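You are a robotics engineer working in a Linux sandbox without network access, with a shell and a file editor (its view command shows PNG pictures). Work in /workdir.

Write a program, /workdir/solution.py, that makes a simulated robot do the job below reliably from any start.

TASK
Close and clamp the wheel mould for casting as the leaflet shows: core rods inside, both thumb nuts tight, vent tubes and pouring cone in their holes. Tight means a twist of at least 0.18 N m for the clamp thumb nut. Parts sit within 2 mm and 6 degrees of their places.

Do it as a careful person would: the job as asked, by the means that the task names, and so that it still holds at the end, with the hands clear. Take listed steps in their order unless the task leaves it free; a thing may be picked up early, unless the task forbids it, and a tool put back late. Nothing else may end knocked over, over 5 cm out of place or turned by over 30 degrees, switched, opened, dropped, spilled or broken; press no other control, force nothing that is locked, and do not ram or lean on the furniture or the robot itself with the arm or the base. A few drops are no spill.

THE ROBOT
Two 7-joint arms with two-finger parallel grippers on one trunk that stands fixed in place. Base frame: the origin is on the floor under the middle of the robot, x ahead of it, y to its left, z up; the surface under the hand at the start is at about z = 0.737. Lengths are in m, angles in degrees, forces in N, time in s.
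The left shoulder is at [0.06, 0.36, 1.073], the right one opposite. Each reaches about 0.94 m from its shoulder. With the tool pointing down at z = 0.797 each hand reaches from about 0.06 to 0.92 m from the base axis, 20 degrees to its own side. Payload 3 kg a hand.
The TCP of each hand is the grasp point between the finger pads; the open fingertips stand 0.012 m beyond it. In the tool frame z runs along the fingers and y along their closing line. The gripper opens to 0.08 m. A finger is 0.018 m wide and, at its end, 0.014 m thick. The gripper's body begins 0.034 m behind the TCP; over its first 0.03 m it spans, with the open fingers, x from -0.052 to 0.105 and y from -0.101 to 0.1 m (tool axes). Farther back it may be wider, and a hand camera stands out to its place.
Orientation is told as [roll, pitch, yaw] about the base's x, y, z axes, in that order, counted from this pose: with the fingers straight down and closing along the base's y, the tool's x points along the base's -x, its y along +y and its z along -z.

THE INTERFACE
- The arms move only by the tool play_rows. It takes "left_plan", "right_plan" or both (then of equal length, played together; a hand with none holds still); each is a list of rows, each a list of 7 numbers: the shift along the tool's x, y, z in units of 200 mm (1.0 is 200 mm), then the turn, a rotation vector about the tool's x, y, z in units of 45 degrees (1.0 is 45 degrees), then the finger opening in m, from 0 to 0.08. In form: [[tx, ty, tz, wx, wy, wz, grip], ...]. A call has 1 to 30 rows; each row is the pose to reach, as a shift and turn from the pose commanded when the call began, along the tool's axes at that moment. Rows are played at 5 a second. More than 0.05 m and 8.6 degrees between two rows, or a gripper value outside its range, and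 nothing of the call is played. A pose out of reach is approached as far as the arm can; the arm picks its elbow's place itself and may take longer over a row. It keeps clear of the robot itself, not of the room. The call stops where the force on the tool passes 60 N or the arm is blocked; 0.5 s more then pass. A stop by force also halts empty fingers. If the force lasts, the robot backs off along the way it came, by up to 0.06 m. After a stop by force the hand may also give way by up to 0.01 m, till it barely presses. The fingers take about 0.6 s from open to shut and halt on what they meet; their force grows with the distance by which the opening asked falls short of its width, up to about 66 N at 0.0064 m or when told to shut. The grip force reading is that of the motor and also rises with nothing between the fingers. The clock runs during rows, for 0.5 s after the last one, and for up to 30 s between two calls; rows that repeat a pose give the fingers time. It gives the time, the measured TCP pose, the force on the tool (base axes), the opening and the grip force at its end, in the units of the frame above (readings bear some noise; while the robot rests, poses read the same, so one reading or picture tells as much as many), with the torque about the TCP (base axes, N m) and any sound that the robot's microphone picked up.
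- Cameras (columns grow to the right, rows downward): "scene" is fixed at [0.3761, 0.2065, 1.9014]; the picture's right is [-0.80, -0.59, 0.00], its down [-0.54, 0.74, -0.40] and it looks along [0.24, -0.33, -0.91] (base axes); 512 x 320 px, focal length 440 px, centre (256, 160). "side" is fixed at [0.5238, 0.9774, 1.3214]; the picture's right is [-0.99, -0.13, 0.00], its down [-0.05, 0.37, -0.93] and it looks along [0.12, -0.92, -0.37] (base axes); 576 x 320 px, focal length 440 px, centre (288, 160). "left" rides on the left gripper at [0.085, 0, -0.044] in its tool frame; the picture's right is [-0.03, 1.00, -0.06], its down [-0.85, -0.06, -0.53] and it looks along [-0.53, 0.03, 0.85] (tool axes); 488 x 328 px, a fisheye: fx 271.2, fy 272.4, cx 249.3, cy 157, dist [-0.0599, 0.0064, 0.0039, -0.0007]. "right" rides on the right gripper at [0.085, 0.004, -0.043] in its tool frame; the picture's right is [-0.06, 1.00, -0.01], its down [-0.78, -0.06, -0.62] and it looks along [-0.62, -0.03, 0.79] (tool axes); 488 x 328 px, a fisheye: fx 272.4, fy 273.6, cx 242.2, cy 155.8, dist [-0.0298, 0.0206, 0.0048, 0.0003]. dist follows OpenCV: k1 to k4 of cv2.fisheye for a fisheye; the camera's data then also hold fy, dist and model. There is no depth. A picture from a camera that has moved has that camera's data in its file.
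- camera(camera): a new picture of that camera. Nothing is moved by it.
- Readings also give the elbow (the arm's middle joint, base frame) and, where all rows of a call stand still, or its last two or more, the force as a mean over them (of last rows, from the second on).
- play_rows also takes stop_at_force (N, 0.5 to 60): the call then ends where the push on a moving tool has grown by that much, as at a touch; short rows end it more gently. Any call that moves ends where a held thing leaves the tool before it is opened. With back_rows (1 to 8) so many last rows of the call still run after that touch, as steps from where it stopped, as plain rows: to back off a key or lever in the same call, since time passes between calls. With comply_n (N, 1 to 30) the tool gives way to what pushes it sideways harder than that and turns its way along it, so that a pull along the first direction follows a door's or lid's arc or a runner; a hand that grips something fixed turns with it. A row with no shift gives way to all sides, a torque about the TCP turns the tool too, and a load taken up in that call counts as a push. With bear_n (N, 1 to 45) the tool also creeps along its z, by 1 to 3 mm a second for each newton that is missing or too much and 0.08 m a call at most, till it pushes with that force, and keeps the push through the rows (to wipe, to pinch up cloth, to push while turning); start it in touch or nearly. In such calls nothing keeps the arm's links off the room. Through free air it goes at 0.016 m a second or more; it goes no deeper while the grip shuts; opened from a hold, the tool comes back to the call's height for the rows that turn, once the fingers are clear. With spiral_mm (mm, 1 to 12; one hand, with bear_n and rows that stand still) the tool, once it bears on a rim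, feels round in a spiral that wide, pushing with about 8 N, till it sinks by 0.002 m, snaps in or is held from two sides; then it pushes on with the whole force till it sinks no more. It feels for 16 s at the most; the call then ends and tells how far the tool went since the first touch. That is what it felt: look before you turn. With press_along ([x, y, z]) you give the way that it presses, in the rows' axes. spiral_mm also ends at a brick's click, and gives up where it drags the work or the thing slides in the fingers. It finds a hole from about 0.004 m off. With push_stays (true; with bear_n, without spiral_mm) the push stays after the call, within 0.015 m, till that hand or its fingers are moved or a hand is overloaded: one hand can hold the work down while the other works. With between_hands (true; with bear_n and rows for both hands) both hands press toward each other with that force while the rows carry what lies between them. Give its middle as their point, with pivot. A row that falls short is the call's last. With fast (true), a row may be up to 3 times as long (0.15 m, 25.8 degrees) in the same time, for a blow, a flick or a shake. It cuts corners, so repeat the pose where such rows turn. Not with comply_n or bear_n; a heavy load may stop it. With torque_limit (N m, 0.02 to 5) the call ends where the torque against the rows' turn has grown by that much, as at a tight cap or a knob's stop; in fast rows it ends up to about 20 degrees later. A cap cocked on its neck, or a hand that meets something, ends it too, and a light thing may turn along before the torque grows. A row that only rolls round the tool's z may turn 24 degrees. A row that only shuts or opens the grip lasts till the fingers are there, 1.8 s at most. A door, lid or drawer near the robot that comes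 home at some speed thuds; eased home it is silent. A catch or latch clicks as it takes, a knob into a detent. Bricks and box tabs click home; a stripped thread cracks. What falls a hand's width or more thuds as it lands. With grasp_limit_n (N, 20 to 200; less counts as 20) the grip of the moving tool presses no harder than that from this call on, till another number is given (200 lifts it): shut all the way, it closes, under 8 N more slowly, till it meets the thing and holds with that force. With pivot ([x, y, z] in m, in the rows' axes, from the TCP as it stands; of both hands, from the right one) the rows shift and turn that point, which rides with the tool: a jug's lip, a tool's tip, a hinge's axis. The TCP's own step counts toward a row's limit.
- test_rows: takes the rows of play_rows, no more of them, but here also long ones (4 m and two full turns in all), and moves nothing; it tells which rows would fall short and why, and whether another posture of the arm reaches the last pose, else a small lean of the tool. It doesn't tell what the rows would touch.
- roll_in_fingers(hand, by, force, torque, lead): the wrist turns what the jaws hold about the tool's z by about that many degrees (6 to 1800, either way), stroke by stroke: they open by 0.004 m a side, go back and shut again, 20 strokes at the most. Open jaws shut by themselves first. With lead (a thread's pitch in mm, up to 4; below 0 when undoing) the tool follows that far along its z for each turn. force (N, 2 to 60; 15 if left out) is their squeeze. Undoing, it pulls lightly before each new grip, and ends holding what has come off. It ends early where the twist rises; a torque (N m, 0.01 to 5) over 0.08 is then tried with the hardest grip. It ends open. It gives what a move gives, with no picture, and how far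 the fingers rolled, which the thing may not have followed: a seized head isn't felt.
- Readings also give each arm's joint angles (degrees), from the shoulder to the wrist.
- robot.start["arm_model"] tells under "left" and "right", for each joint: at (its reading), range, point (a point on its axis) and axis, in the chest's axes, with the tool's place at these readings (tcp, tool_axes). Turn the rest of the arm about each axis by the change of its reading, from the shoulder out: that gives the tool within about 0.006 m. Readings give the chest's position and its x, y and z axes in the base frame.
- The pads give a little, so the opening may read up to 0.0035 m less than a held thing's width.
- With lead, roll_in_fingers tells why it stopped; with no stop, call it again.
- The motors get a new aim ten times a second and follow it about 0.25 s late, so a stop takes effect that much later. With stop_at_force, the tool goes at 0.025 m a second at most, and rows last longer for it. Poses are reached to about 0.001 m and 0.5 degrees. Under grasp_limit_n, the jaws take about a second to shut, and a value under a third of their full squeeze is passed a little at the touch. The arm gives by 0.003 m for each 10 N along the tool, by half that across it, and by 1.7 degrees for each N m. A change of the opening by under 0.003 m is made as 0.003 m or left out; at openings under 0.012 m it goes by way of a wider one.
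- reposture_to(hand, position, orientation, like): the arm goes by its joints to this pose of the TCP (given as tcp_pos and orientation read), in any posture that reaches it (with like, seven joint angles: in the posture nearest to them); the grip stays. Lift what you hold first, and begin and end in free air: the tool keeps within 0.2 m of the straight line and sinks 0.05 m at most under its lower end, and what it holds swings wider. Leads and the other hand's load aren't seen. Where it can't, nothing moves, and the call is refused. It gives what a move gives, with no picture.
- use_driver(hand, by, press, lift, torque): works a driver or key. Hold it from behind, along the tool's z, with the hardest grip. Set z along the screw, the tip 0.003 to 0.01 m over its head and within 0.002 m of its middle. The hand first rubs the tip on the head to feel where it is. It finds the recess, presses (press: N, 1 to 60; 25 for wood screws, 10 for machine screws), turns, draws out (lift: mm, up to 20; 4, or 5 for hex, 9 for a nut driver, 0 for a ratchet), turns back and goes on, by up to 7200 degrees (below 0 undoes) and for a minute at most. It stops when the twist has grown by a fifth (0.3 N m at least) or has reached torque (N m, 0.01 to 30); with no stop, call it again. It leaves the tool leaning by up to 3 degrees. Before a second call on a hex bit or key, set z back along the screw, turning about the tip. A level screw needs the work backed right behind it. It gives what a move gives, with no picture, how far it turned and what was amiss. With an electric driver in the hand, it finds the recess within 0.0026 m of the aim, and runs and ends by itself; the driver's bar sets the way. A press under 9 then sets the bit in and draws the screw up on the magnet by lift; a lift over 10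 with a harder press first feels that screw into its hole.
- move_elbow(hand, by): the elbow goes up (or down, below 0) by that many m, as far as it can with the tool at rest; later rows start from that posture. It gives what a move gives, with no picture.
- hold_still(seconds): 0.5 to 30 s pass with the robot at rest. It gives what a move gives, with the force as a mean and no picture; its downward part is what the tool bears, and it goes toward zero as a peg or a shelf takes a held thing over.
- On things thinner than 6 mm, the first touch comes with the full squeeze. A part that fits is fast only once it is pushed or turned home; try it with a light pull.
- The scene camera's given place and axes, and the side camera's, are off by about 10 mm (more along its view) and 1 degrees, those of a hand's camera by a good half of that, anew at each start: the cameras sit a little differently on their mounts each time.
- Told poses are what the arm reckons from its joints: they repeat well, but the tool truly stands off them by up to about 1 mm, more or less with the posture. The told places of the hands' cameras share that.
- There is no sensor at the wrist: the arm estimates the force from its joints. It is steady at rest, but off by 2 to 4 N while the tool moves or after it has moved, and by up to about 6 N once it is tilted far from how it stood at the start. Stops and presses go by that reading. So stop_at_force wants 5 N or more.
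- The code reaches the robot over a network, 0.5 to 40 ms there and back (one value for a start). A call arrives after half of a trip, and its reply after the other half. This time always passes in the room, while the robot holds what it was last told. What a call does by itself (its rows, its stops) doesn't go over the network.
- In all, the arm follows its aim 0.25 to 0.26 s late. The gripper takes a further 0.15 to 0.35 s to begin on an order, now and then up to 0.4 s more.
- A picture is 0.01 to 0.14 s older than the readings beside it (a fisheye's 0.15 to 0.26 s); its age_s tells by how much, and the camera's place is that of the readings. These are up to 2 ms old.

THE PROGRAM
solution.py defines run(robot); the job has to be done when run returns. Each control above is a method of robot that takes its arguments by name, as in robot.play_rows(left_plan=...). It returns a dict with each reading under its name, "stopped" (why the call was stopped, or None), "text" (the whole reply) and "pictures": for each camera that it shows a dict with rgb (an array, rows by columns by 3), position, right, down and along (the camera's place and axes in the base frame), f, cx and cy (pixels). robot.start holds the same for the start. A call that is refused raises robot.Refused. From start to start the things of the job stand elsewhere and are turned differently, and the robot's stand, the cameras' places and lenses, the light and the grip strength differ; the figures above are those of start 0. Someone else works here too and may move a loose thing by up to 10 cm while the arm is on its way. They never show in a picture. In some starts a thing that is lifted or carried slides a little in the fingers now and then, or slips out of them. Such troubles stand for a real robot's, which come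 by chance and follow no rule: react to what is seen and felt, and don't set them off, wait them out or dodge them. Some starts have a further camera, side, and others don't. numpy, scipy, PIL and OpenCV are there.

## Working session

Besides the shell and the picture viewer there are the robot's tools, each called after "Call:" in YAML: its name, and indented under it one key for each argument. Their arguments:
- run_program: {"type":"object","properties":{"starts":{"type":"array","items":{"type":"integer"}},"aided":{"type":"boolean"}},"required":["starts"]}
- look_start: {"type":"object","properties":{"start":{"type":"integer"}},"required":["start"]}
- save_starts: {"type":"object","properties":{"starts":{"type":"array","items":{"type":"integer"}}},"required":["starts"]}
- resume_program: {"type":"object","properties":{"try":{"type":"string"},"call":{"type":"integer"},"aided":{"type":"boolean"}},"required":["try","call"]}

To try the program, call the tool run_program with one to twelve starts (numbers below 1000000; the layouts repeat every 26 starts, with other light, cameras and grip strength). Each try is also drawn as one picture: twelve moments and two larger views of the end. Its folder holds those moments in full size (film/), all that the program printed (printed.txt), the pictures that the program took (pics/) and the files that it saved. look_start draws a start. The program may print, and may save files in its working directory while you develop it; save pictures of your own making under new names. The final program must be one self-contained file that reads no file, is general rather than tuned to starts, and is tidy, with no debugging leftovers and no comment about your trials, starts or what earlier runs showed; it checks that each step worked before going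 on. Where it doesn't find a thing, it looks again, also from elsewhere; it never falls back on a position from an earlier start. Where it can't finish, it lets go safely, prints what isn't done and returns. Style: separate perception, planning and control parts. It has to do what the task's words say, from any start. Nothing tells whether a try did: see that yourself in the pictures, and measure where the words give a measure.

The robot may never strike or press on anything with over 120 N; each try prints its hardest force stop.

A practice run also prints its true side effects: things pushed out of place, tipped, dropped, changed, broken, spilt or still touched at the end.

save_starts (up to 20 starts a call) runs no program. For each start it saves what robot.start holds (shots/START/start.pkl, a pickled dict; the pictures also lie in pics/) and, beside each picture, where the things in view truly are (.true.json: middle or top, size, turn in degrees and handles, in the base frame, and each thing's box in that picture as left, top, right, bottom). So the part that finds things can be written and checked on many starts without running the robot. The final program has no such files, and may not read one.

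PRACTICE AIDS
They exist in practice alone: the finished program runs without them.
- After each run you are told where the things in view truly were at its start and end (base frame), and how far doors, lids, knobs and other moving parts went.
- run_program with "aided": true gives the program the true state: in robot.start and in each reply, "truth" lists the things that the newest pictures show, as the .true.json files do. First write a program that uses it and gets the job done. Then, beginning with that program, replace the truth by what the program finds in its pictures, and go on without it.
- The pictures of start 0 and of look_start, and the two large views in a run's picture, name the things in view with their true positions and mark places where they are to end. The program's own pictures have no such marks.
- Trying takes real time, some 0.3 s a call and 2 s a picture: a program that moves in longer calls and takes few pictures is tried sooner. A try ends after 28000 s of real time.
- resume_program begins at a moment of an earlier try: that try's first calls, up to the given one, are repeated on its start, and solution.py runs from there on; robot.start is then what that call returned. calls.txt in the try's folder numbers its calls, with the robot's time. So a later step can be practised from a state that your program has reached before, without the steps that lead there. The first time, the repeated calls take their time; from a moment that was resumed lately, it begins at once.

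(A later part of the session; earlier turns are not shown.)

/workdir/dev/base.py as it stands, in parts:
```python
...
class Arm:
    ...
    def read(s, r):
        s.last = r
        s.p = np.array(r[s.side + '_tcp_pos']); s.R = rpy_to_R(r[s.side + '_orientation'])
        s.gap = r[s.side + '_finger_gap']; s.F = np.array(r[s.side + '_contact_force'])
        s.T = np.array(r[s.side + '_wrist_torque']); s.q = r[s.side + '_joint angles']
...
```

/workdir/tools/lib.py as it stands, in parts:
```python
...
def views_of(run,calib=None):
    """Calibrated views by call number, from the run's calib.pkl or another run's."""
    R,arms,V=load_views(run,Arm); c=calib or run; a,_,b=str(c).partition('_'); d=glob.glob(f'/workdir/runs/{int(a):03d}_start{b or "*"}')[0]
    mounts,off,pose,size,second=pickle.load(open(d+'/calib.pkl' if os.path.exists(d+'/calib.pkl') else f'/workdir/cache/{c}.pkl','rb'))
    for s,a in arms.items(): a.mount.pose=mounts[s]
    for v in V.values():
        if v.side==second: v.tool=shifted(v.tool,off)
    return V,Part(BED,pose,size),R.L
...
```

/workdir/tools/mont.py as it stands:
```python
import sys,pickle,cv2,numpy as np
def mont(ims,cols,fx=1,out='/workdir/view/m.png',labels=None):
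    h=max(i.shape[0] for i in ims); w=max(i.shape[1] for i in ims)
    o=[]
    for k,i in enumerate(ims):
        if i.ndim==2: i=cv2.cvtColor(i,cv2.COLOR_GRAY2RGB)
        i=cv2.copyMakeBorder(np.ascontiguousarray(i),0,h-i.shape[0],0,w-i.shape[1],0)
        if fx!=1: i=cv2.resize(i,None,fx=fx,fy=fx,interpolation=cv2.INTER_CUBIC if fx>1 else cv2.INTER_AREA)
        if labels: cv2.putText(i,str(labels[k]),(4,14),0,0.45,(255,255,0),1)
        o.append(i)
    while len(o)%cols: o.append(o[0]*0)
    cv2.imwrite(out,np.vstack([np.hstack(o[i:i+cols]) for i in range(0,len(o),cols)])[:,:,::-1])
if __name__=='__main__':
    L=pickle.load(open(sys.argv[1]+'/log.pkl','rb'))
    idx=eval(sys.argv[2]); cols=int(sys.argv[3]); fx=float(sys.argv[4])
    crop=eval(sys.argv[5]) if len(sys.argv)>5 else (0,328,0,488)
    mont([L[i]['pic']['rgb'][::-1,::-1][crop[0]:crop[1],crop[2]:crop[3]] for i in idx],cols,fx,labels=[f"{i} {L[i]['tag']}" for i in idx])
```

```bash
cd /workdir && cat src/30_find.py src/35_scene.py src/50_arm.py
```

```text
def grid(pose, half_x, half_y, pitch):
    """Points in rows and columns on a level rectangle."""
    x, y = np.meshgrid(*(pitch * np.arange(-(half // pitch), half // pitch + 1) for half in (half_x, half_y)))
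    return transform(pose, np.stack([x, y, 0 * x], -1))


def is_teal(image):
    red, green, blue = np.moveaxis(np.log(cv2.blur(image, (3, 3)) + 8), 2, 0)
    return (green - red > 0.12) & (np.abs(blue - green) < 0.3)


Mat = namedtuple("Mat", "pose half_depth half_length")


def find_mat(views, around):
    """The teal mat, looked for on the level of the pose `around`. Its x points away from the robot."""
    points = grid(around, 0.45, 0.7, 0.004)
    votes = np.zeros(points.shape[:2])
    for view in views:
        shown = view.shows(points.reshape(-1, 3)).reshape(votes.shape)
        votes += shown * (sample(is_teal(view.image).astype(np.float32), view.project(points)) - 0.4)
    teal = cv2.morphologyEx((votes > 0).astype(np.uint8), cv2.MORPH_OPEN, np.ones((3, 3)))
    count, labels, stats, _ = cv2.connectedComponentsWithStats(cv2.dilate(teal, np.ones((3, 3))))
    if count < 2 or stats[1:, cv2.CC_STAT_AREA].max() < 3000:
        return None
    patch = points[(labels == 1 + stats[1:, cv2.CC_STAT_AREA].argmax()) & (teal > 0)]
    middle, sides, angle = cv2.minAreaRect(patch[:, :2].astype(np.float32))
    yaw = wrapped(angle + 90 * (sides[0] > sides[1]), 180)
    return Mat(upright((*middle, around[2, 3]), yaw), min(sides) / 2, max(sides) / 2)


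# The mix of the logarithms of red, green and blue by which each kind of part stands out by about 1.
HUES = {BED: (3, -3, 0), BLUE_HALF: (0, -3, 3), PINK_HALF: (1.2, -2, 0.8), RACK: (0.8, 1, -1.8), STAND: (0.8, 1, -1.8),
        PLATE: (2.5, -1.5, 0), NUT: (1.5, -3, 0), CONE: (2, -0.5, 0), TUBE: (1.7, -2.4, 0.7), ROD: (-0.9, 4.1, -3.2)}
BORNE_OUT = 0.45


def hue_of(view, shape):
    return np.log(cv2.GaussianBlur(view.image, (0, 0), 0.8) + 8) @ np.float32(HUES[shape])


def sight_ranges(view, things):
    """For each pixel, how far the view reaches before it meets a finger or one of the things."""
    ranges = np.full(view.image.shape[:2], 0.55, np.float32)
    clouds = [transform(view.tool, block.skin(1.0) * MM) for block in view.fingers] + [part.skin() for part in things]
    points = np.vstack(clouds)
    columns, rows = np.clip(view.project(points).round().astype(int), 0, np.array(ranges.shape[::-1]) - 1).T
    np.minimum.at(ranges, (rows, columns), np.linalg.norm(points - view.eye, axis=1))
    return np.pad(cv2.dilate(cv2.erode(ranges, np.ones((9, 9))), np.ones((7, 7)))[4:-4, 4:-4], 4)


def fit_freely(part, views, others):
    """Fit a part that may be tilted, and tell its support. One that turns out nearly upright is taken to stand."""
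    share = fit([part], views, others, spread(4, 4, 12, 10), 0, (7, 5, 4, 3, 2, 2))
    if part.pose[2, 2] < 0 and part.shape is not CONE:
        part.pose = turned(part.pose, 180 * part.pose[:3, 0], part.middle)
    if tilt_of(part.pose) > (7 if part.shape.round else 1.8):
        return share
    part.pose = turned(part.pose, swing(part.pose[:3, 2], UP), part.middle)
    return fit([part], views, others, spread(2, 2, FIXED, FIXED if part.shape.round else 2), 0, (3, 2))


class Cells:
    """Points in rows and columns, and where each of some views has them."""

    def __init__(self, points, views):
        self.points, rows = points, points.reshape(len(points), -1, 3)
        self.sights = [(view, np.float32(view.project(rows)), np.float16(np.linalg.norm(rows - view.eye, axis=2)))
                       for view in views]

    def mean(self, measure, known):
        """The mean of a measure over the views in which no known thing hides a point."""
        total, count = 0, 0
        for view, pixels, distance in self.sights:
            ranges = sight_ranges(view, known)
            values = measure(view, pixels, ranges)
            seen = (distance < sample(ranges, pixels, cv2.INTER_NEAREST)) & np.isfinite(values)
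            total, count = total + np.where(seen, values, 0), count + seen
        return total / np.maximum(count + 0.5, min(len(self.sights), 3))


class Finder:
    """Finds parts on and round the mat in some views. What it finds is added to the known things."""

    BORDER = 0.11

    def __init__(self, views, mat, size, known):
        self.views, self.mat, self.size, self.known = views, mat, size, list(known)

    def plane(self, height, pitch):
        mat = self.mat
        return grid(shifted(mat.pose, height * UP), mat.half_depth + self.BORDER, mat.half_length + self.BORDER, pitch)

    def space(self):
        pitch = 2.5 * MM
        return Cells(self.plane(0, pitch)[:, :, None] + np.arange(-0.008, 0.1, pitch)[:, None] * UP, self.views)

    def level_guesses(self, shape, height):
        """Upright parts, so high over the mat, whose top's rim lies on edges that the views agree on."""
        def slopes(view, pixels, _):
            slope = np.array(np.gradient(cv2.GaussianBlur(sample(hue_of(view, shape), pixels), (0, 0), 1))[::-1])
            return slope / (np.hypot(*slope) + 0.08)

        pitch, edges = 1.5 * MM, shape.edges(1e4 * UP, 1.0)
        edges = edges[edges[:, 2] == edges[0, 2]]
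        uphill = edges[:, 6:9] * np.sign((edges[:, 9:] @ HUES[shape]).round(3))[:, None]
        rim = (edges[:, :3] - uphill * (shape is CONE)) * self.size
        cells = Cells(self.plane(height + rim[0, 2], pitch), self.views)
        field, scores = cells.mean(slopes, self.known).astype(np.float32), []
        turns = [rotation(yaw * UP) for yaw in range(0, 1 if shape.round else 180, 3)]
        middle = int(np.linalg.norm(rim[:, :2], axis=1).max() / pitch) + 2
        for turn in turns:
            columns, rows, _ = (turn @ rim.T / pitch + middle).round().astype(int)
            kernel = np.zeros((2 * middle + 1, 2 * middle + 1, 3), np.float32)
            np.add.at(kernel, (rows, columns), uphill @ turn.T)
            scores.append(sum(cv2.filter2D(field[axis], -1, kernel[..., axis]) for axis in (0, 1)))
        best, choice = np.max(scores, axis=0), np.argmax(scores, axis=0)
        for _ in range(3):
            cell = np.unravel_index(best.argmax(), best.shape)
            best[np.linalg.norm(cells.points - cells.points[cell], axis=2) < shape.half_width * self.size] = -np.inf
            pose = frame(self.mat.pose[:3, :3] @ turns[choice[cell]], cells.points[cell] - rim[0, 2] * UP)
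            yield Part(shape, pose, self.size)

    def standing(self, shape):
        """Parts that stand on the mat, with their support."""
        for part in self.level_guesses(shape, 0.0):
            yield fit([part], self.views, self.known, spread(3, 1, FIXED, FIXED if shape.round else 3)), part

    def raised(self, shape):
        """Parts that lie about level on something, or beside the mat, with their support."""
        for height in np.arange(-0.007, 0.066, 0.007):
            for part in self.level_guesses(shape, height):
                yield fit_freely(part, self.views, self.known), part

    def likeness(self, shape, view, pixels, ranges):
        """How much pixels stand out as a part's would, from 0 to 1. Grey parts are told only against the mat."""
        hue, teal = hue_of(view, shape), is_teal(view.image).astype(np.float32) + 1e-4
        if shape.slender:
            hue = cv2.morphologyEx(hue, cv2.MORPH_TOPHAT, np.ones((13, 13)))
        else:
            hue -= cv2.blur(hue * teal, (201, 201)) / cv2.blur(teal, (201, 201))
        if shape in (PLATE, CONE):
            mat = view.project(grid(self.mat.pose, self.mat.half_depth, self.mat.half_length, 0.004).reshape(-1, 3))
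            on_mat = cv2.fillConvexPoly(np.zeros_like(ranges), cv2.convexHull(mat.astype(np.int32)), 1)
            hue[cv2.erode(ranges * on_mat, np.ones((5, 5))) < ranges.max()] = np.nan
        return sample(np.clip(1.5 * hue - 0.45, 0, 1), pixels)

    def filling(self, shape):
        """How well the views agree on each cell of the space being of a part's colour."""
        return self.space.mean(functools.partial(self.likeness, shape), self.known).reshape(self.space.points.shape[:3])

    def on_end(self, shape):
        """Slender parts that stand upright in columns of their colour, with their support."""
        points = self.space.points
        heights = points[0, 0, :, 2] - self.mat.pose[2, 3]
        columns = self.filling(shape)[..., (heights > 0) & (heights < shape.height * self.size)].mean(2)
        for _ in range(6):
            foot = points[np.unravel_index(columns.argmax(), columns.shape)][0]
            columns[np.linalg.norm(points[:, :, 0] - foot, axis=2) < 6 * MM] = 0
            part = Part(shape, at_height(upright(foot), self.mat.pose[2, 3]), self.size)
            yield fit([part], self.views, self.known, spread(2, 1, FIXED, FIXED)), part

    def clumps(self, shape):
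        """The groups of cells that the views agree on being of a part's colour, with how well they agree."""
        filling = self.filling(shape)
        peaks = ndimage.uniform_filter(filling, 2 if shape.slender else 7)
        for _ in range(4):
            peak = np.unravel_index(peaks.argmax(), peaks.shape)
            if peaks[peak] < 0.25:
                return
            labels, _ = ndimage.label(np.maximum(filling, peaks) > (0.6 if shape.slender else 0.85) * peaks[peak])
            clump = labels == labels[peak]
            yield peaks[peak], self.space.points[clump]
            near = ndimage.maximum_filter(clump, 5)
            peaks[near], filling[near] = 0, 0

    def best_fit(self, shape, poses):
        """Of the parts fitted from some poses, the one with the most evidence, and its support."""
        parts = [Part(shape, pose, self.size) for pose in poses]
        tries = [(fit_freely(part, self.views, self.known), part) for part in parts]
        return max(tries, key=lambda pair: evidence([pair[1]], self.views, self.known))

    def anyhow(self, shape):
        """Parts in any pose, laid along clumps of their colour, with their support."""
        length = shape.height * self.size
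        for agreement, clump in self.clumps(shape):
            middle, (thin, _, long) = clump.mean(0), np.linalg.eigh(np.cov(clump.T, bias=True))[1].T
            if shape.slender:
                along = (clump - middle) @ long
                poses = [frame(rotation(swing(UP, long)), middle + foot * long)
                         for foot in (along.min() + MM, along.max() - MM - length, -length / 2)]
            elif shape.round:
                turns = [(0, 0, 0), (180, 0, 0)] + [75 * heading(yaw) for yaw in range(0, 360, 30)]
                foot = middle - (0.75 if shape is CONE else 0.5) * length * UP
                poses = [turned(upright(foot), turn, middle) for turn in turns]
            else:
                up = thin * np.sign(thin[2])
                poses = [frame(np.column_stack([long, np.cross(up, long), up]), middle - length / 2 * up)]
            share, part = self.best_fit(shape, poses)
            if share > 0.25 and not shape.slender:
                nudges = [np.zeros(3), *(4 * MM * part.pose[:3, :3].T), *(-4 * MM * part.pose[:3, :3].T)]
                share, part = self.best_fit(shape, [shifted(part.pose, nudge) for nudge in nudges])
            yield share * min(1, 0.4 + agreement), part

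    def find(self, shape, count):
        """Up to so many parts of a shape: those that fit best and lie neither in one another nor in other things."""
        if shape.slender:
            ways, least, sure = [self.on_end, self.anyhow], 0.48, 0.68
        elif shape is CONE:
            ways, least, sure = [self.standing, self.anyhow], 0.45, 0.68
        else:
            ways, least, sure = [self.standing] + [self.anyhow, self.raised] * (shape not in FIXTURES), 0.57, 0.78
        seen, found = [], []
        for pair in (pair for way in ways for pair in way(shape)):
            note('  guess', shape.name, pair[0], err(pair[1]))
            seen, found = sorted([*seen, pair], key=lambda each: -each[0]), []
            for share, part in seen:
                others = self.known + [each[1] for each in found]
                if share > least and not any(other.rules_out(part) for other in others):
                    found.append((share, part))
            if len(found) >= count and found[count - 1][0] > sure:
                break
        parts = [self.grounded(part) for _, part in found[:count]]
        self.known += parts
        return parts

    def find_all(self, wanted):
        """As many parts of each shape as are wanted and can be found. The large ones come first: they hide others."""
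        order = (BLUE_HALF, PINK_HALF, RACK, STAND, PLATE, NUT, CONE, TUBE, ROD)
        return [part for shape in order if wanted[shape] for part in self.find(shape, wanted[shape])]

    def grounded(self, part):
        """A slender part's height is seen poorly, so one that stands in the rack or near the mat is put there."""
        if not part.shape.slender or tilt_of(part.pose) > 12:
            return part
        sunk = part.at(at_height(upright(part.middle), self.mat.pose[2, 3] + RACK_FLOOR * self.size))
        racked = any(thing.shape is RACK and thing.encloses(sunk) for thing in self.known)
        sunk.pose = sunk.pose if racked else at_height(sunk.pose, self.mat.pose[2, 3])
        if abs(part.origin[2] - sunk.origin[2]) > (15 if racked else 6) * MM:
            return part
        fit([sunk], self.views, self.known, spread(2, FIXED, FIXED, FIXED))
        return sunk


def find_bed(view, mat):
    """The empty bed in one view from above, or None. Its height follows from how large it looks."""
    levels = [mat._replace(pose=shifted(mat.pose, height * UP)) for height in np.linspace(-0.027, 0.027, 7)]
    share, bed = max((pair for level in levels for pair in Finder([view], level, 0.96 * MM, []).standing(BED)),
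                     key=lambda pair: pair[0])
    note('bed', share, bed.origin / MM)
    return bed if share > BORNE_OUT else None


def find_mould(mould, views, mat):
    """Bring the bed and what is on it to where the views show them. Tells whether they were found."""
    def moved_to(bed):
        move = min((bed @ upright((0, 0, 0), yaw) @ inverse(mould[0].pose) for yaw in (0, 180)),
                   key=lambda pose: -pose[0, 0])
        parts = [part.at(move @ part.pose) for part in mould]
        return fit(parts, views, parts, spread(5, 0.1, FIXED, 4), 10, (8, 5, 3, 2, 2)), parts

    share, parts = moved_to(mould[0].pose)
    if share < BORNE_OUT:
        beds = [bed for _, bed in Finder(views, mat, mould[0].size, []).standing(BED)]
        share, parts = max((moved_to(at_height(bed.pose, mat.pose[2, 3])) for bed in beds), key=lambda pair: pair[0])
    if share > BORNE_OUT:
        for part, seen in zip(mould, parts):
            part.pose = seen.pose
    return share > BORNE_OUT


# What a hand has to keep clear of: points on things, the level under them, and the least room to leave.
Surroundings = namedtuple("Surroundings", "points floor leeway")


class Scene:
    """What is known of the work place. The mould is the bed with all that has been put on it."""

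    def __init__(self, mat):
        self.mat = mat
        self.mould, self.loose, self.fixtures = [], [], []
        self.mishaps = 0

    @property
    def bed(self):
        return self.mould[0]

    @property
    def floor(self):
        return self.mat.pose[2, 3]

    def fitted(self, shape):
        return [part for part in self.mould if part.shape is shape]

    def seat(self, step):
        host = self.fitted(step.host)[0]
        return host.pose @ upright(np.multiply(step.seat, host.size))

    def things(self, *but):
        return [thing for thing in self.mould + self.loose + self.fixtures if thing not in but]

    def top(self):
        return max((thing.skin()[:, 2].max() for thing in self.things()), default=self.floor + 0.12)

    def update(self, views, wanted):
        """Find the mat, the mould, the fixtures and the wanted loose parts anew. Tells the shapes that are missing."""
        self.mat = find_mat(views, self.mat.pose) or self.mat
        if not find_mould(self.mould, views, self.mat):
            return [BED]
        wanted = Counter([*wanted, *FIXTURES])
        found = Finder(views, self.mat, self.bed.size, self.mould).find_all(wanted)
        self.fixtures = [part for part in found if part.shape in FIXTURES]
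        self.loose = [part for part in found if part.shape not in FIXTURES]
        note('survey', len(found), wanted.total(), *[(p.shape.name[-4:], err(p)) for p in self.loose])
        return list(wanted - Counter(part.shape for part in found))

    def around(self, *parts):
        """All but some parts, and the leaflet, which stands along the mat's far edge and leans back.

        Each grip that came to nothing asks for more room next time.
        """
        foot = self.mat.pose @ frame(rotation([0, -60, 0]), (self.mat.half_depth + 0.012, 0, 0))
        leaflet = grid(foot @ upright((0.15, 0, 0)), 0.15, 0.24, 0.0099).reshape(-1, 3)
        floor = min([self.floor] + [part.skin()[:, 2].min() for part in parts])
        return Surroundings(np.vstack([thing.skin() for thing in self.things(*parts)] + [leaflet]), floor,
                            (0.5 + 0.7 * self.mishaps) * MM)


# ======================================================================================================
# Control: moving an arm, and what a hand does with a part
# ======================================================================================================

class Arm:
    """One arm with its gripper and camera. Rows count from the aim, the pose that was last commanded."""

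    ROW_SHIFT, ROW_TURN, ROWS_A_CALL = 0.035, 7.5, 30

    def __init__(self, robot, side, readings):
        self.robot, self.side, self.readings = robot, side, readings
        self.reach = Reach(robot.start, side)
        self.offset = np.zeros(3)
        self.aim, self.opening = self.pose, 0.08
        self.told_mounts = [inverse(self.pose) @ told_pose(robot.start["pictures"][side])]
        self.mount = Mount(self.told_mounts[0])

    def reading(self, name):
        return np.array(self.readings[f"{self.side}_{name}"], float)

    @property
    def pose(self):
        axes = Rotation.from_euler("xyz", self.reading("orientation"), degrees=True).as_matrix() @ FINGERS_DOWN
        return frame(axes, self.reading("tcp_pos") + self.offset)

    @property
    def gap(self):
        return float(self.reading("finger_gap"))

    def call(self, control, **arguments):
        reply = getattr(self.robot, control)(**arguments)
        self.readings.update({name: value for name, value in reply.items() if name.startswith(("left_", "right_"))})
        return reply

    def play(self, poses, **options):
        """Play poses as the rows of one call. Tells whether they were played to the end."""
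        steps = [inverse(self.aim) @ pose for pose in poses]
        rows = [[*(step[:3, 3] / 0.2), *(rotation_vector(step[:3, :3]) / 45), self.opening] for step in steps]
        reply = self.call("play_rows", **{f"{self.side}_plan": np.array(rows).tolist()}, **options)
        astray = apart(self.pose, poses[-1]) > 0.008
        done = not (reply["stopped"] or astray or "out of reach" in reply["text"])
        self.aim = poses[-1] if done and "bear_n" not in options else self.pose
        return done

    def path(self, stations, stride):
        """Poses from the aim through the stations, turning the way that the wrist can follow."""
        poses, here = [], self.aim
        for there in stations:
            first, last = self.reach.angles(here), self.reach.angles(there)
            way = there[:3, 3] - here[:3, 3]
            turn = np.linalg.norm((last - first)[:2]) + abs(last[2] - first[2])
            count = int(max(np.linalg.norm(way) / stride, turn / self.ROW_TURN)) + 1
            for share in np.linspace(0, 1, count + 1)[1:]:
                poses.append(frame(Reach.axes(first + share * (last - first)), here[:3, 3] + share * way))
            here = there
        return poses

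    def move(self, *stations, stride=ROW_SHIFT, rest=0, **options):
        """Go through the stations. Tells whether the arm got there without being stopped."""
        poses = self.path(stations, stride) + [stations[-1]] * rest
        return all(self.play(poses[first:first + self.ROWS_A_CALL], **options)
                   for first in range(0, len(poses), self.ROWS_A_CALL))

    def travel(self, goal, level):
        """Go up to a level, across, and down to a goal."""
        level = max(level, min(goal[2, 3], self.aim[2, 3]))
        stations = [at_height(pose, max(level, pose[2, 3])) for pose in (self.aim, goal)]
        if not self.move(*stations, goal, rest=4):
            raise Setback(f"the {self.side} arm was stopped on its way")

    def settle(self, goal, point, off, askew):
        """Trim the aim till the tool is less than `off` and `askew` from a goal, judged at a point of its load.

        The motors pass over very small steps, so each trim goes by way of a little detour upward. As each
        landing scatters, later trims are smaller.
        """
        for attempt in range(7):
            mend = goal @ inverse(self.pose)
            turn, shift = rotation_vector(mend[:3, :3]), (transform(mend, point) - point) * [1, 1, attempt == 0]
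            turning = np.linalg.norm(turn * [0.4, 0.4, 1]) > askew
            if np.linalg.norm(shift * [1, 1, 0.15]) < off * (1 + 0.15 * attempt) and not turning:
                break
            gain = 1.0 if np.linalg.norm(shift) > 1.2 * MM else 0.7 / (1 + 0.3 * attempt)
            aim = shifted(turned(self.aim, gain * turn * turning, point), gain * shift)
            detour = shifted(turned(aim, 3 * UP * turning, point), 6 * MM * UP)
            self.play([detour, detour, shifted(aim, 3 * MM * UP), aim, aim])

    def advance(self, shift, force=7.0, stride=1.3 * MM):
        """Go straight on by a shift, or till something is touched. Tells how much of the way is left."""
        goal, way = shifted(self.aim, shift), unit(shift)
        if self.move(goal, stride=stride, stop_at_force=force):
            return 0.0
        left = (goal - self.aim)[:3, 3] @ way
        self.aim = shifted(goal, -left * way)
        return left

    def rise(self, height, stride=0.01):
        """Go straight up into free air, where the measured pose shows where the aim is."""
        self.move(shifted(self.aim, height * UP), stride=stride, rest=2)
        miss = inverse(self.aim) @ self.pose
        if np.linalg.norm(miss[:3, 3]) > 1.5 * MM or np.linalg.norm(rotation_vector(miss[:3, :3])) > 0.9:
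            self.aim = self.pose

    def raise_elbow(self):
        """Undo the elbow's sideways drift, by which the forearm would rub on the upper arm when they fold."""
        for _ in range(3):
            if abs(self.reading("joint angles")[2]) > 25:
                self.call("move_elbow", hand=self.side, by=0.15)

    def set_opening(self, opening, **options):
        self.opening = float(np.clip(opening, 0, 0.08))
        self.play([self.aim] * 3, **options)

    def look(self):
        """A picture of the hand's camera. The tool's and the camera's readings are averaged, as both are noisy."""
        picture = self.robot.camera(camera=self.side)["pictures"][self.side]
        camera = shifted(told_pose(picture), self.offset)
        self.told_mounts.append(inverse(self.pose) @ camera)
        tool = camera @ inverse(np.mean(self.told_mounts, axis=0))
        return View(picture, self.mount, shifted(tool, (self.pose[:3, 3] - tool[:3, 3]) / 2), self.gap)
```

```bash
cd /workdir && ls dev tools cache | head -120; cat dev/wrap.py dev/ex14.py tools/mkres.py tools/lib.py tools/ed.py
```

```text
cache:
24_104.pkl
24_105.pkl
24_110.pkl
24_111.pkl
24_114.pkl
24_117.pkl
24_120.pkl
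24_122.pkl
24_126.pkl
24_129.pkl
sol27.py
src_0630
stud_8013.pkl
stud_8014.pkl
stud_8015.pkl
stud_8016.pkl
stud_8017.pkl
stud_8018.pkl
stud_8019.pkl
stud_8020.pkl
stud_8021.pkl
stud_8022.pkl
stud_8023.pkl

dev:
base.py
common.py
ex1.py
ex10.py
ex11.py
ex12.py
ex13.py
ex14.py
ex15.py
ex16.py
ex2.py
ex3.py
ex4.py
ex5.py
ex6.py
ex7.py
ex8.py
ex9.py
geo.py
geo2.py
geo3.py
leaf.py
res.py
stub.py
t1.py
t10.py
t11.py
t12.py
t13.py
t14.py
t15.py
t16.py
t17.py
t18.py
t2.py
t3.py
t4.py
t5.py
t6.py
t7.py
t8.py
t9.py
v1.py
v2.py
v3.py
v4.py
wrap.py
x.pkl

tools:
drift.py
ed.py
gaps.py
hist.py
joints.py
lay.py
lib.py
lint.py
mc.py
mkres.py
mont.py
nolog.py
pics.py
replay.py
rerun.py
slides.py
stats.py
tight.py
truth.py
verify.py
verify2.py


import pickle as _pk, time as _tm, traceback as _tb
np.set_printoptions(precision=2, suppress=True, linewidth=250)
_NOTES = open('notes.txt', 'w')
class Tap:
    """Development only: records every call."""
    def __init__(s, robot):
        if len(robot.start['pictures']) < 3:
            for c in ('left', 'right', 'scene'):
                r = robot.camera(camera=c); robot.start['pictures'].update(r['pictures'])
            robot.start['truth'] = r.get('truth'); robot.start.update({k: v for k, v in robot.hold_still(seconds=0.5).items() if k.startswith(('left_', 'right_', 'chest', 'clock'))})
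        s.r = robot; s.start = robot.start; s.Refused = robot.Refused; s.log = [('start', {}, robot.start)]; s.truth = robot.start.get('truth'); s.truths = [s.truth]
    def __getattr__(s, n):
        def f(**kw):
            r = getattr(s.r, n)(**kw); s.log.append((n, kw, r))
            assert r.get('clock', 0) - s.start['clock'] < 2100, 'dev time limit'
            if r.get('truth'):
                s.truth = r['truth']
                if n == 'camera': s.truths.append(s.truth)
            odd = [l for l in r['text'].split('\n') if not l.startswith(('left_', 'right_', 'chest', 'clock', 'taken', 'stops so far', 'hardest', 'left joints', 'right joints'))]
            if odd and ('as much as was asked' not in odd[0] or len(odd) > 1): print(f'   [{len(s.log) - 1}] ! {n}', ' | '.join(odd).replace('the commanded pose is now the measured one', '').replace('(the readings are from after the stop)', '')[:330], file=_NOTES, flush=True)
            return r
        return f
_SH = {'clamp bed': BED, 'pink mould half': PINK_HALF, 'blue mould half': BLUE_HALF, 'pressure plate': PLATE, 'clamp thumb nut': NUT, 'pouring cone': CONE, 'brass core rod': ROD, 'vent tube': TUBE}
def true_of(part):
    c = [t for t in TAP.truth or [] if _SH.get(t['name']) is part.shape]
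    return min(c, key=lambda t: np.linalg.norm(t['centre'] - part.middle), default=dict(centre=part.middle, yaw=0, tilt=0, foot_top_z=[0, 0], none=1))
def err(part):
    t = true_of(part)
    if 'none' in t: return '@%.1f,%.1f,%.1f' % tuple(part.origin / MM)
    d = (part.middle - t['centre']) / MM
    return 'e%.1f,%.1f,%.1f' % (d[0], d[1], (part.skin()[:, 2].min() - t['foot_top_z'][0]) / MM) + ('' if part.shape.round else ',y%.1f' % wrapped(bearing(part.pose[:3, 0]) - t['yaw'], 180)) + (f",t{t['tilt']}/{tilt_of(part.pose):.0f}" if t['tilt'] else '')
def note(*a):
    print(f"[{len(TAP.log) - 1} t={[r['clock'] for _, _, r in TAP.log if 'clock' in r][-1]:.0f}]", *[' '.join(map(str, x)) if isinstance(x, tuple) else round(x, 3) if isinstance(x, float) else x for x in a], file=_NOTES, flush=True)
_run = run
def run(robot):
    global TAP
    TAP = Tap(robot); t = _tm.process_time()
    try:
        _run(TAP)
    except Exception:
        print(_tb.format_exc()); raise
    finally:
        if type(robot).__name__ != 'Replay':
            for n, k, r in TAP.log:
                if n == 'camera': r['pictures'][k['camera']]['rgb'] = None
            _pk.dump(TAP.log, open('log.pkl', 'wb'))
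        print('cpu', round(_tm.process_time() - t))
_fw = Job.find_work
def _find_work(job):
    _fw(job); s = max(job.hands, key=lambda s: np.abs(job.hands[s].offset).sum())
    _pk.dump(({k: h.mount.pose for k, h in job.hands.items()}, job.hands[s].offset, job.scene.bed.pose, job.scene.bed.size, s), open('calib.pkl', 'wb'))
Job.find_work = _find_work


def run(robot):
    job = resumed(robot, 4)
    keep = list(job.tasks)[:8]
    job.tasks = {k: job.tasks[k] for k in keep}
    job.work(); job.withdraw(); print([job.tasks[t] for t in job.pending()])
"""mkres.py RUN -> dev/res.py with that run's calibration"""
exec(open('/workdir/tools/lib.py').read())
run=sys.argv[1]; d=glob.glob('/workdir/runs/%03d_start%s'%(int(run.split('_')[0]),run.split('_')[1]))[0]
if os.path.exists(d+'/calib.pkl'): mounts,off,pose,size,second=pickle.load(open(d+'/calib.pkl','rb'))
else: load(run); mounts,off,pose,size,second=pickle.load(open(f'/workdir/cache/{run}.pkl','rb'))
open('/workdir/dev/res.py','w').write(f'''

def resumed(robot, n, clamped=False):
    job = Job(robot); sc = job.scene
    for s, m in { {s:m.tolist() for s,m in mounts.items()} }.items(): job.hands[s].mount.pose = np.array(m)
    h = job.hands[{second!r}]; h.offset = np.array({off.tolist()}); h.aim = shifted(h.aim, h.offset)
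    bed = Part(BED, np.array({pose.tolist()}), {float(size)}); sc.mould = [bed]
    sc.mat = Mat(upright(bed.origin, bearing(bed.pose[:3, 1] * np.sign(bed.pose[0, 1]))) @ upright((45 * bed.size, 0, 0)), 152 * bed.size, 346 * bed.size)
    job.done.add((job.find_work,))
    for step in (CLOSING + VENTING)[:n]:
        p = Part(step.shape, sc.seat(step), bed.size)
        if step.shape is NUT: p.pose = shifted(p.pose, -5.5 * bed.size * UP); job.done.add((job.run_down, step))
        sc.mould.append(p); job.placed[step] = p; job.done.add((job.fit_part, step))
    if clamped: job.done.add((job.clamp,))
    return job
''')
import os; os.environ.setdefault('OPENBLAS_NUM_THREADS','1')
import sys,glob,pickle,time
sys.path.insert(0,'/workdir/tools')
from mont import mont
for _f in sorted(glob.glob('/workdir/src/*.py')): exec(compile(open(_f).read(),_f,'exec'))
np.set_printoptions(precision=2,suppress=True,linewidth=170)
SH={'clamp bed':BED,'pink mould half':PINK_HALF,'blue mould half':BLUE_HALF,'pressure plate':PLATE,'clamp thumb nut':NUT,'pouring cone':CONE,'brass core rod':ROD,'vent tube':TUBE}
def true_parts(T):
    s=[t for t in T if t['name']=='teal project board'][0]['size'][0]/0.7*MM
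    return [Part(SH[t['name']],upright(t['centre'][:2]+[t['foot_top_z'][0]],t['yaw']),s) for t in T if t['name'] in SH]
def draw(view,parts,others=None,fx=3,crop=None,flip=True):
    im=cv2.resize(view.image.clip(0,255).astype('u1'),None,fx=fx,fy=fx,interpolation=cv2.INTER_CUBIC); P=[]
    for p in parts:
        for o in outlines([p],[view],parts if others is None else others):
            off,cl=o.trace(2*o.slack); off=off/o.slack; P.append(o.pixels)
            for a,g in zip(o.pixels,(abs(off)<1)&(cl>.15)): cv2.circle(im,tuple(np.int32((a*fx+(fx-1)/2)*16)),14,(255,255,0) if g else (255,0,255),-1,cv2.LINE_AA,4)
    if crop:
        c=(view.project(parts[0].middle)*fx).astype(int); w,h=crop
        x=int(np.clip(c[0]-w//2,0,im.shape[1]-w)); y=int(np.clip(c[1]-h//2,0,im.shape[0]-h)); im=im[y:y+h,x:x+w]
    return im[::-1,::-1] if flip else im
def true_scene(T):
    parts=true_parts(T); bed=[p for p in parts if p.shape is BED][0]; s=bed.size
    fwd=bed.pose[:3,1]*np.sign(bed.pose[0,1]); site=upright(bed.origin,bearing(fwd))
    sc=Scene(Mat(site@upright((45*s,0,0)),155*s,350*s)); sc.mould=[bed]; sc.loose=[p for p in parts if p is not bed]
    sc.fixtures=[Part(RACK,site@upright(np.array([109.5,182,0])*s,90),s),Part(STAND,site@upright(np.array([110,-150,0])*s),s)]
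    return sc
from replay import load_views, load_log, Replay, Done
def note(*a): pass
def load(run):
    """Calibrated views of an aided run, by call number; the bed; the log."""
    R,arms,V=load_views(run,Arm); f=f'/workdir/cache/{run}.pkl'; os.makedirs('/workdir/cache',exist_ok=True)
    if not os.path.exists(f):
        vs=list(V.values()); bed=[p for p in true_parts(vs[1].truth) if p.shape is BED][0] if vs[1].truth else find_bed(vs[0],Mat(upright(vs[0].tool[:3,3]+(.07,0,-.18)),.15,.35)); beds={}
        for some,sd in ((vs[1:8],.03),(vs[8:15],1e-5)):
            bed=bed.at(bed.pose); beds[some[0].side]=bed
            for k in range(7): calibrate(bed,some[:k+1],30,(8,6,4,3,2,2),sd)
            calibrate(bed,some,0,(2,2,2),sd)
        a,b=beds.values()
        pickle.dump(({s:x.mount.pose for s,x in arms.items()},a.origin-b.origin,a.pose,a.size,vs[8].side),open(f,'wb'))
    mounts,off,pose,size,second=pickle.load(open(f,'rb'))
    for s,a in arms.items(): a.mount.pose=mounts[s]
    for v in V.values():
        if v.side==second: v.tool=shifted(v.tool,off)
    return V,Part(BED,pose,size),R.L
def tparts(T,size): 
    out=[]
    for t in T:
        if t['name'] in SH:
            sh=SH[t['name']]; p=Part(sh,upright(t['centre'][:2]+[t['foot_top_z'][0]],t['yaw']),size); p.t=t; out.append(p)
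    return out
def surveys(run):
    V,bed,L=load(run); ks=list(V); n=8 if int(run.split('_')[0])>=24 else 6
    return [[V[k] for k in ks[15:15+n]],[V[k] for k in ks[-n:]]],bed
def truth_of(views):
    out=[]
    for v in views:
        for t in v.truth:
            if t['name'] in SH and not any(o['name']==t['name'] and np.linalg.norm(np.subtract(o['centre'],t['centre']))<.004 for o in out): out.append(t)
    return out
RUNS24=['24_%d'%s for s in (104,105,110,111,114,117,120,122,126,129)]
def views_of(run,calib=None):
    """Calibrated views by call number, from the run's calib.pkl or another run's."""
    R,arms,V=load_views(run,Arm); c=calib or run; a,_,b=str(c).partition('_'); d=glob.glob(f'/workdir/runs/{int(a):03d}_start{b or "*"}')[0]
    mounts,off,pose,size,second=pickle.load(open(d+'/calib.pkl' if os.path.exists(d+'/calib.pkl') else f'/workdir/cache/{c}.pkl','rb'))
    for s,a in arms.items(): a.mount.pose=mounts[s]
    for v in V.values():
        if v.side==second: v.tool=shifted(v.tool,off)
    return V,Part(BED,pose,size),R.L
def err(p): return p
def sub(p,*pairs):
    s=open(p).read()
    for a,b in zip(pairs[::2],pairs[1::2]):
        assert s.count(a)==1,(p,a,s.count(a)); s=s.replace(a,b)
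    open(p,'w').write(s)
def cut(p,a,b,new):
    s=open(p).read(); i=s.index(a); j=s.index(b,i) if b else len(s); open(p,'w').write(s[:i]+new+s[j:])
```

```bash
cd /workdir && cut -c1-260 runs/046_start8024/notes.txt | grep -v guess | sed -n '60,175p'
```

```text
[213 t=386] ===== pressure plate pressure plate slide right 14.7 [ 0.  0. 30.] [ 0.  0. 30.]
[217 t=422]   located 0.99 @676.5,-70.5,745.7 [-0.08  0.02 -0.06]
[220 t=431]   slide [ 28.49 -28.08   0.  ] [0.9 1.6 1.5]
[221 t=434]   slid [0.2 1.9 0.5] @705.1,-98.6,745.8
   [234] ! move_elbow left hand out of reach, approached as far as the arm can: row 1
   [235] ! move_elbow left hand out of reach, approached as far as the arm can: row 1
   [236] ! move_elbow left hand out of reach, approached as far as the arm can: row 1
[245 t=480] survey 8 8 late @676.8,-70.5,745.7  nut @753.9,-176.0,741.0  nut @736.3,-325.0,740.9 cone @730.1,-237.5,741.1 tube @729.4,70.6,742.2 tube @725.1,29.2,742.2
[245 t=480] ===== pressure plate pressure plate slide right 14.8 [-0.  0. 30.] [-0.  0. 30.]
[249 t=516]   located 0.99 @676.4,-70.7,745.7 [-0.35 -0.22  0.01]
[252 t=525]   slide [ 28.48 -28.09   0.  ] [-1.1  1.   0.4]
[253 t=528]   slid [-0.5  0.9  0.1] @705.3,-98.6,745.7
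   [257] ! move_elbow right hand out of reach, approached as far as the arm can: row 1
   [267] ! move_elbow left hand out of reach, approached as far as the arm can: row 1
[276 t=574] survey 8 8 late @676.8,-70.5,745.6  nut @753.8,-176.2,741.0  nut @736.2,-325.0,741.0 cone @730.1,-237.6,740.9 tube @725.2,29.1,742.2 tube @729.5,70.5,742.2
[276 t=574] ===== pressure plate pressure plate slide right 14.7 [ 0.  0. 30.] [ 0.  0. 30.]
[280 t=610]   located 0.99 @676.6,-70.5,745.4 [-0.23  0.08 -0.2 ]
[283 t=619]   slide [ 28.47 -28.09   0.  ] [ 0.3  1.5 -0.1]
[284 t=622]   slid [1.1 2.3 0.2] @705.3,-98.6,745.6
   [288] ! move_elbow right hand out of reach, approached as far as the arm can: row 1
   [298] ! move_elbow left hand out of reach, approached as far as the arm can: row 1
   [299] ! move_elbow left hand out of reach, approached as far as the arm can: row 1
   [300] ! move_elbow left hand out of reach, approached as far as the arm can: row 1
[309 t=670] survey 8 8 late @676.7,-70.5,745.7  nut @753.8,-176.0,741.1  nut @736.3,-325.0,741.0 cone @730.1,-237.5,741.1 tube @725.0,29.2,742.2 tube @729.5,70.5,742.2
[309 t=670] ===== pressure plate pressure plate slide right 14.8 [-0. -0. 30.] [-0. -0. 30.]
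[313 t=706]   located 0.99 @676.6,-70.7,745.6 [-0.18 -0.15 -0.09]
[316 t=714]   slide [ 28.48 -28.09   0.  ] [0.6 1.2 1.2]
[317 t=718]   slid [ 0.1  1.3 -0.5] @705.2,-98.6,745.7
   [330] ! move_elbow left hand out of reach, approached as far as the arm can: row 1
[339 t=763] survey 8 8 late @676.7,-70.4,745.6  nut @753.8,-176.0,740.9  nut @736.4,-324.9,740.8 cone @730.1,-237.5,741.0 tube @729.3,70.6,742.2 tube @725.0,29.2,742.2
[339 t=763] ===== pressure plate pressure plate slide right 14.7 [ 0. -0. 30.] [ 0. -0. 30.]
[343 t=799]   located 0.99 @676.8,-70.6,745.4 [ 0.08 -0.18 -0.2 ]
[346 t=808]   slide [ 28.45 -28.12   0.  ] [0.7 0.3 1.4]
[347 t=811]   slid [ 0.8  1.4 -0.1] @705.1,-98.5,745.6
   [351] ! move_elbow right hand out of reach, approached as far as the arm can: row 1
[369 t=855] survey 8 8 late @676.9,-70.5,745.7  nut @753.9,-176.0,741.1  nut @736.3,-324.8,741.0 cone @730.1,-237.4,740.9 tube @725.2,29.2,742.2 tube @729.5,70.6,742.2
[369 t=855] ===== pressure plate pressure plate slide right 14.8 [ 0. -0. 30.] [ 0. -0. 30.]
[373 t=891]   located 0.99 @676.5,-70.6,745.7 [-0.34 -0.12 -0.  ]
[376 t=900]   slide [ 28.46 -28.11   0.  ] [1.2 2.  0.9]
[377 t=904]   slid [ 0.3  1.5 -0.8] @705.3,-98.6,745.7
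[398 t=947] survey 8 8 late @676.9,-70.5,745.6  nut @753.9,-176.1,741.1  nut @736.2,-324.9,741.0 cone @730.1,-237.5,740.9 tube @725.1,29.1,742.2 tube @729.4,70.6,742.2
[398 t=947] ===== pressure plate pressure plate slide right 14.7 [ 0.  0. 30.] [ 0.  0. 30.]
[402 t=983]   located 0.99 @676.8,-70.6,745.3 [-0.06 -0.14 -0.2 ]
[405 t=992]   slide [ 28.47 -28.1    0.  ] [1.5 2.5 1.4]
[406 t=995]   slid [ 0.9  1.7 -1.3] @705.3,-98.6,745.6
   [410] ! move_elbow right hand out of reach, approached as far as the arm can: row 1
[428 t=1040] survey 8 8 late @676.9,-70.7,745.6  nut @753.9,-176.1,741.1  nut @736.3,-325.0,741.0 cone @730.3,-237.6,740.9 tube @725.2,29.1,742.2 tube @729.5,70.6,742.2
[428 t=1040] ===== pressure plate pressure plate slide right 14.8 [ 0.  0. 30.] [ 0.  0. 30.]
[432 t=1076]   located 0.99 @676.6,-70.6,745.5 [-0.26  0.   -0.09]
[435 t=1084]   slide [ 28.43 -28.14   0.  ] [0.9 1.  0.2]
[436 t=1088]   slid [0.  1.1 0.9] @705.3,-98.8,745.6
   [440] ! move_elbow right hand out of reach, approached as far as the arm can: row 1
   [450] ! move_elbow left hand out of reach, approached as far as the arm can: row 1
   [451] ! move_elbow left hand out of reach, approached as far as the arm can: row 1
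   [452] ! move_elbow left hand out of reach, approached as far as the arm can: row 1
[461 t=1134] survey 8 8 late @676.8,-70.6,745.7  nut @753.9,-176.0,741.1  nut @736.3,-324.8,741.1 cone @730.1,-237.5,741.1 tube @729.4,70.6,742.2 tube @725.1,29.1,742.2
[461 t=1134] SETBACK the pressure plate cannot be taken
   [471] ! move_elbow left hand out of reach, approached as far as the arm can: row 1
   [472] ! move_elbow left hand out of reach, approached as far as the arm can: row 1
   [473] ! move_elbow left hand out of reach, approached as far as the arm can: row 1
   [483] ! move_elbow right hand out of reach, approached as far as the arm can: row 1
   [484] ! move_elbow right hand out of reach, approached as far as the arm can: row 1
   [485] ! move_elbow right hand out of reach, approached as far as the arm can: row 1
   [499] ! move_elbow left hand out of reach, approached as far as the arm can: row 1
   [500] ! move_elbow left hand out of reach, approached as far as the arm can: row 1
   [501] ! move_elbow left hand out of reach, approached as far as the arm can: row 1
[514 t=1255] survey 8 8 late @676.8,-70.6,745.7  nut @753.7,-176.0,741.0  nut @736.1,-325.0,740.9 cone @730.0,-237.5,741.0 tube @729.5,70.6,742.2 tube @725.2,29.2,742.2
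[514 t=1255] ===== pressure plate pressure plate slide right 14.7 [-0. -0. 30.] [-0. -0. 30.]
[518 t=1292]   located 0.99 @676.7,-70.9,745.6 [-0.09 -0.29 -0.11]
[521 t=1301]   slide [ 28.41 -28.16   0.  ] [ 0.4  1.3 -0.5]
[522 t=1305]   slid [ 1.4  1.5 -0.6] @705.2,-98.8,745.7
   [526] ! move_elbow right hand out of reach, approached as far as the arm can: row 1
   [536] ! move_elbow left hand out of reach, approached as far as the arm can: row 1
   [537] ! move_elbow left hand out of reach, approached as far as the arm can: row 1
[570 t=1408] survey 8 8 late @676.8,-70.6,745.6  nut @736.2,-324.9,741.1  nut @753.8,-175.9,741.0 cone @730.0,-237.4,740.9 tube @725.2,29.3,742.2 tube @729.5,70.7,742.2
[570 t=1408] ===== pressure plate pressure plate slide right 14.8 [-0. -0. 30.] [-0. -0. 30.]
[574 t=1444]   located 0.99 @676.6,-70.7,745.6 [-0.2  -0.1   0.02]
[577 t=1453]   slide [ 28.41 -28.16   0.  ] [ 0.8  2.1 -0.2]
[578 t=1456]   slid [ 0.4  2.2 -0.6] @705.2,-98.8,745.6
   [600] ! move_elbow right hand out of reach, approached as far as the arm can: row 1
   [601] ! move_elbow right hand out of reach, approached as far as the arm can: row 1
   [602] ! move_elbow right hand out of reach, approached as far as the arm can: row 1
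   [616] ! move_elbow left hand out of reach, approached as far as the arm can: row 1
   [617] ! move_elbow left hand out of reach, approached as far as the arm can: row 1
   [618] ! move_elbow left hand out of reach, approached as far as the arm can: row 1
[631 t=1571] survey 8 8 late @676.8,-70.6,745.7  nut @753.8,-176.0,741.1  nut @736.2,-325.0,740.9 cone @730.0,-237.5,741.0 tube @729.6,70.6,742.2 tube @725.2,29.2,742.2
[631 t=1571] ===== pressure plate pressure plate slide right 14.8 [-0.  0. 30.] [-0.  0. 30.]
[635 t=1608]   located 0.99 @676.7,-70.8,745.4 [-0.16 -0.2  -0.24]
[638 t=1617]   slide [ 28.41 -28.15   0.  ] [1.4 0.6 0.3]
[639 t=1620]   slid [ 2.2  3.1 -0.3] @705.2,-98.7,745.7
   [643] ! move_elbow right hand out of reach, approached as far as the arm can: row 1
   [653] ! move_elbow left hand out of reach, approached as far as the arm can: row 1
   [663] ! move_elbow right hand out of reach, approached as far as the arm can: row 1
   [664] ! move_elbow right hand out of reach, approached as far as the arm can: row 1
   [665] ! move_elbow right hand out of reach, approached as far as the arm can: row 1
[689 t=1725] survey 8 8 late @676.8,-70.6,745.6  nut @753.9,-176.0,741.0  nut @736.3,-324.9,741.0 cone @730.2,-237.6,740.9 tube @725.1,29.3,742.2 tube @729.5,70.7,742.2
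[689 t=1725] ===== pressure plate pressure plate slide right 14.8 [-0.  0. 30.] [-0.  0. 30.]
[693 t=1762]   located 0.99 @676.7,-70.7,745.5 [-0.11 -0.07 -0.11]
[696 t=1770]   slide [ 28.42 -28.15   0.  ] [0.9 2.5 0.6]
[697 t=1774]   slid [ 1.   2.  -0.3] @705.3,-98.8,745.6
   [719] ! move_elbow right hand out of reach, approached as far as the arm can: row 1
   [720] ! move_elbow right hand out of reach, approached as far as the arm can: row 1
   [721] ! move_elbow right hand out of reach, approached as far as the arm can: row 1
   [735] ! move_elbow left hand out of reach, approached as far as the arm can: row 1
   [736] ! move_elbow left hand out of reach, approached as far as the arm can: row 1
   [737] ! move_elbow left hand out of reach, approached as far as the arm can: row 1
[750 t=1888] survey 8 8 late @676.9,-70.6,745.7  nut @753.8,-176.0,741.1  nut @736.3,-324.9,741.0 cone @730.1,-237.5,740.9 tube @729.6,70.6,742.2 tube @725.2,29.3,742.2
[750 t=1888] ===== pressure plate pressure plate slide right 14.8 [-0.  0. 30.] [-0.  0. 30.]
[754 t=1925]   located 0.99 @676.8,-70.8,745.3 [-0.14 -0.2  -0.37]
[757 t=1934]   slide [ 28.4  -28.16   0.  ] [ 0.5  2.3 -0.5]
[758 t=1937]   slid [ 0.2  2.4 -0.9] @705.3,-98.8,745.7
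   [762] ! move_elbow right hand out of reach, approached as far as the arm can: row 1
   [772] ! move_elbow left hand out of reach, approached as far as the arm can: row 1
   [773] ! move_elbow left hand out of reach, approached as far as the arm can: row 1
   [774] ! move_elbow left hand out of reach, approached as far as the arm can: row 1
   [784] ! move_elbow right hand out of reach, approached as far as the arm can: row 1
```

```bash
cd /workdir && ls runs/046_start8024 | head -20; ls runs/046_start8024/film; ls runs | tail -5; cat runs/046_start8024/printed.txt | tail -30
```

```text
calib.pkl
calls.txt
film
film.png
log.pkl
notes.txt
pics
printed.txt
solution.py
00_0s.png
01_49s.png
02_96s.png
03_173s.png
04_273s.png
05_444s.png
06_641s.png
07_939s.png
08_1193s.png
09_1520s.png
10_1783s.png
11_2105s.png
046_start8020
046_start8021
046_start8022
046_start8023
046_start8024
    self.attempt(hand.park)
    ~~~~~~~~~~~~^^^^^^^^^^^
  File "solution.py", line 1898, in attempt
    action(*arguments)
    ~~~~~~^^^^^^^^^^^^
  File "solution.py", line 1432, in park
    self.go(tool_pose(place, 0))
    ~~~~~~~^^^^^^^^^^^^^^^^^^^^^
  File "solution.py", line 1419, in go
    self.travel(tool, self.level(self.aim, tool))
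    ~~~~~~~~~~~^^^^^^^^^^^^^^^^^^^^^^^^^^^^^^^^^^
  File "solution.py", line 1312, in travel
    if not self.move(*stations, goal, rest=4):
           ~~~~~~~~~^^^^^^^^^^^^^^^^^^^^^^^^^
  File "solution.py", line 1305, in move
    return all(self.play(poses[first:first + self.ROWS_A_CALL], **options)
               for first in range(0, len(poses), self.ROWS_A_CALL))
  File "solution.py", line 1305, in <genexpr>
    return all(self.play(poses[first:first + self.ROWS_A_CALL], **options)
               ~~~~~~~~~^^^^^^^^^^^^^^^^^^^^^^^^^^^^^^^^^^^^^^^^^^^^^^^^^^
  File "solution.py", line 1283, in play
    reply = self.call("play_rows", **{f"{self.side}_plan": np.array(rows).tolist()}, **options)
  File "solution.py", line 1401, in call
    reply = super().call(control, **arguments)
  File "solution.py", line 1275, in call
    reply = getattr(self.robot, control)(**arguments)
  File "solution.py", line 1948, in f
    assert r.get('clock', 0) - s.start['clock'] < 2100, 'dev time limit'
           ^^^^^^^^^^^^^^^^^^^^^^^^^^^^^^^^^^^^^^^^^^^
AssertionError: dev time limit
```

```bash
cd /workdir && cut -c1-260 runs/046_start8024/notes.txt | grep -v guess | sed -n '46,60p'; sed -n '185,216p' runs/046_start8024/calls.txt | cut -c1-120
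```

```text
[166 t=300]   in hand 0.88 [-0.29  0.13  0.19] [ 0.02  0.04 -0.02] @613.3,-64.8,795.5 48.8 mould 0.92
[168 t=304]    peck 0 [0. 0.] [-0.03  0.02] depth 13.7
[169 t=308]     down [0.41 0.34 0.07] [ 0.   0.1 -0.5]
[173 t=314]   result 0.94 [ 0.17  0.1  -0.05] 0.3 @613.7,-64.9,766.6
[173 t=314] ===== pressure plate pressure plate fit right 2.3 [-0. -0. 98.] [-0.  0. 84.]
   [174] ! move_elbow left hand out of reach, approached as far as the arm can: row 1
[179 t=326]   mould 0.93 clam @612.8,-66.0,740.4 pink @613.3,-65.4,750.2 blue @613.6,-65.2,766.7
[183 t=331]   located 0.99 @725.3,-78.6,740.8 [-0.15 -0.14  0.06]
[186 t=336]   hover 0.97 @725.3,-78.7,740.7
[188 t=339]   reached 0.0 [ 1.  -0.1  1.1]
[191 t=341]   gripped @725.2,-78.6,740.7 44.1 44.5 40.9 [1.  0.  1.1]
   [193] ! play_rows stopped in row 6 (right hand): the held thing left the tool; 
[193 t=345] SETBACK the pressure plate slipped out of the fingers
[213 t=386] survey 8 8 late @676.6,-70.5,745.8  nut @753.8,-176.1,741.1  nut @736.2,-324.9,741.0 cone @730.0,-237.5,741.0 tube @725.0,29.2,742.2 tube @729.4,70.5,742.2
[213 t=386] ===== pressure plate pressure plate slide right 14.7 [ 0.  0. 30.] [ 0.  0. 30.]
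185 335.6 s play_rows
186 335.7 s camera
187 337.2 s play_rows
188 338.6 s play_rows
189 339.3 s play_rows
190 339.4 s camera
191 340.9 s play_rows
192 343.1 s play_rows
193 344.6 s play_rows
194 346.4 s play_rows
195 347.5 s play_rows
196 352.2 s play_rows
197 356.0 s play_rows
198 356.0 s camera
199 360.1 s play_rows
200 360.2 s camera
201 363.3 s play_rows
202 363.3 s camera
203 367.5 s play_rows
204 367.5 s camera
205 370.4 s play_rows
206 374.2 s play_rows
207 374.2 s camera
208 378.6 s play_rows
209 378.6 s camera
210 381.7 s play_rows
211 381.8 s camera
212 386.1 s play_rows
213 386.1 s camera
214 419.9 s play_rows
215 419.9 s camera
216 422.2 s play_rows
```

```bash
cd /workdir && cat > /tmp/a.py <<'E'
exec(open('/workdir/tools/lib.py').read())
V,bed,L=views_of('46_8024')
ks=[k for k in V if 193<k<=217]; print(ks)
ims=[cv2.resize(V[k].image.astype('u1'),None,fx=1.5,fy=1.5)[::-1,::-1] for k in ks[-2:]]
cv2.imwrite('/workdir/view/m.png',np.hstack(ims)[...,::-1])
E
python3 /tmp/a.py
```

```text
[198, 200, 202, 204, 207, 209, 211, 213, 215, 217]
```

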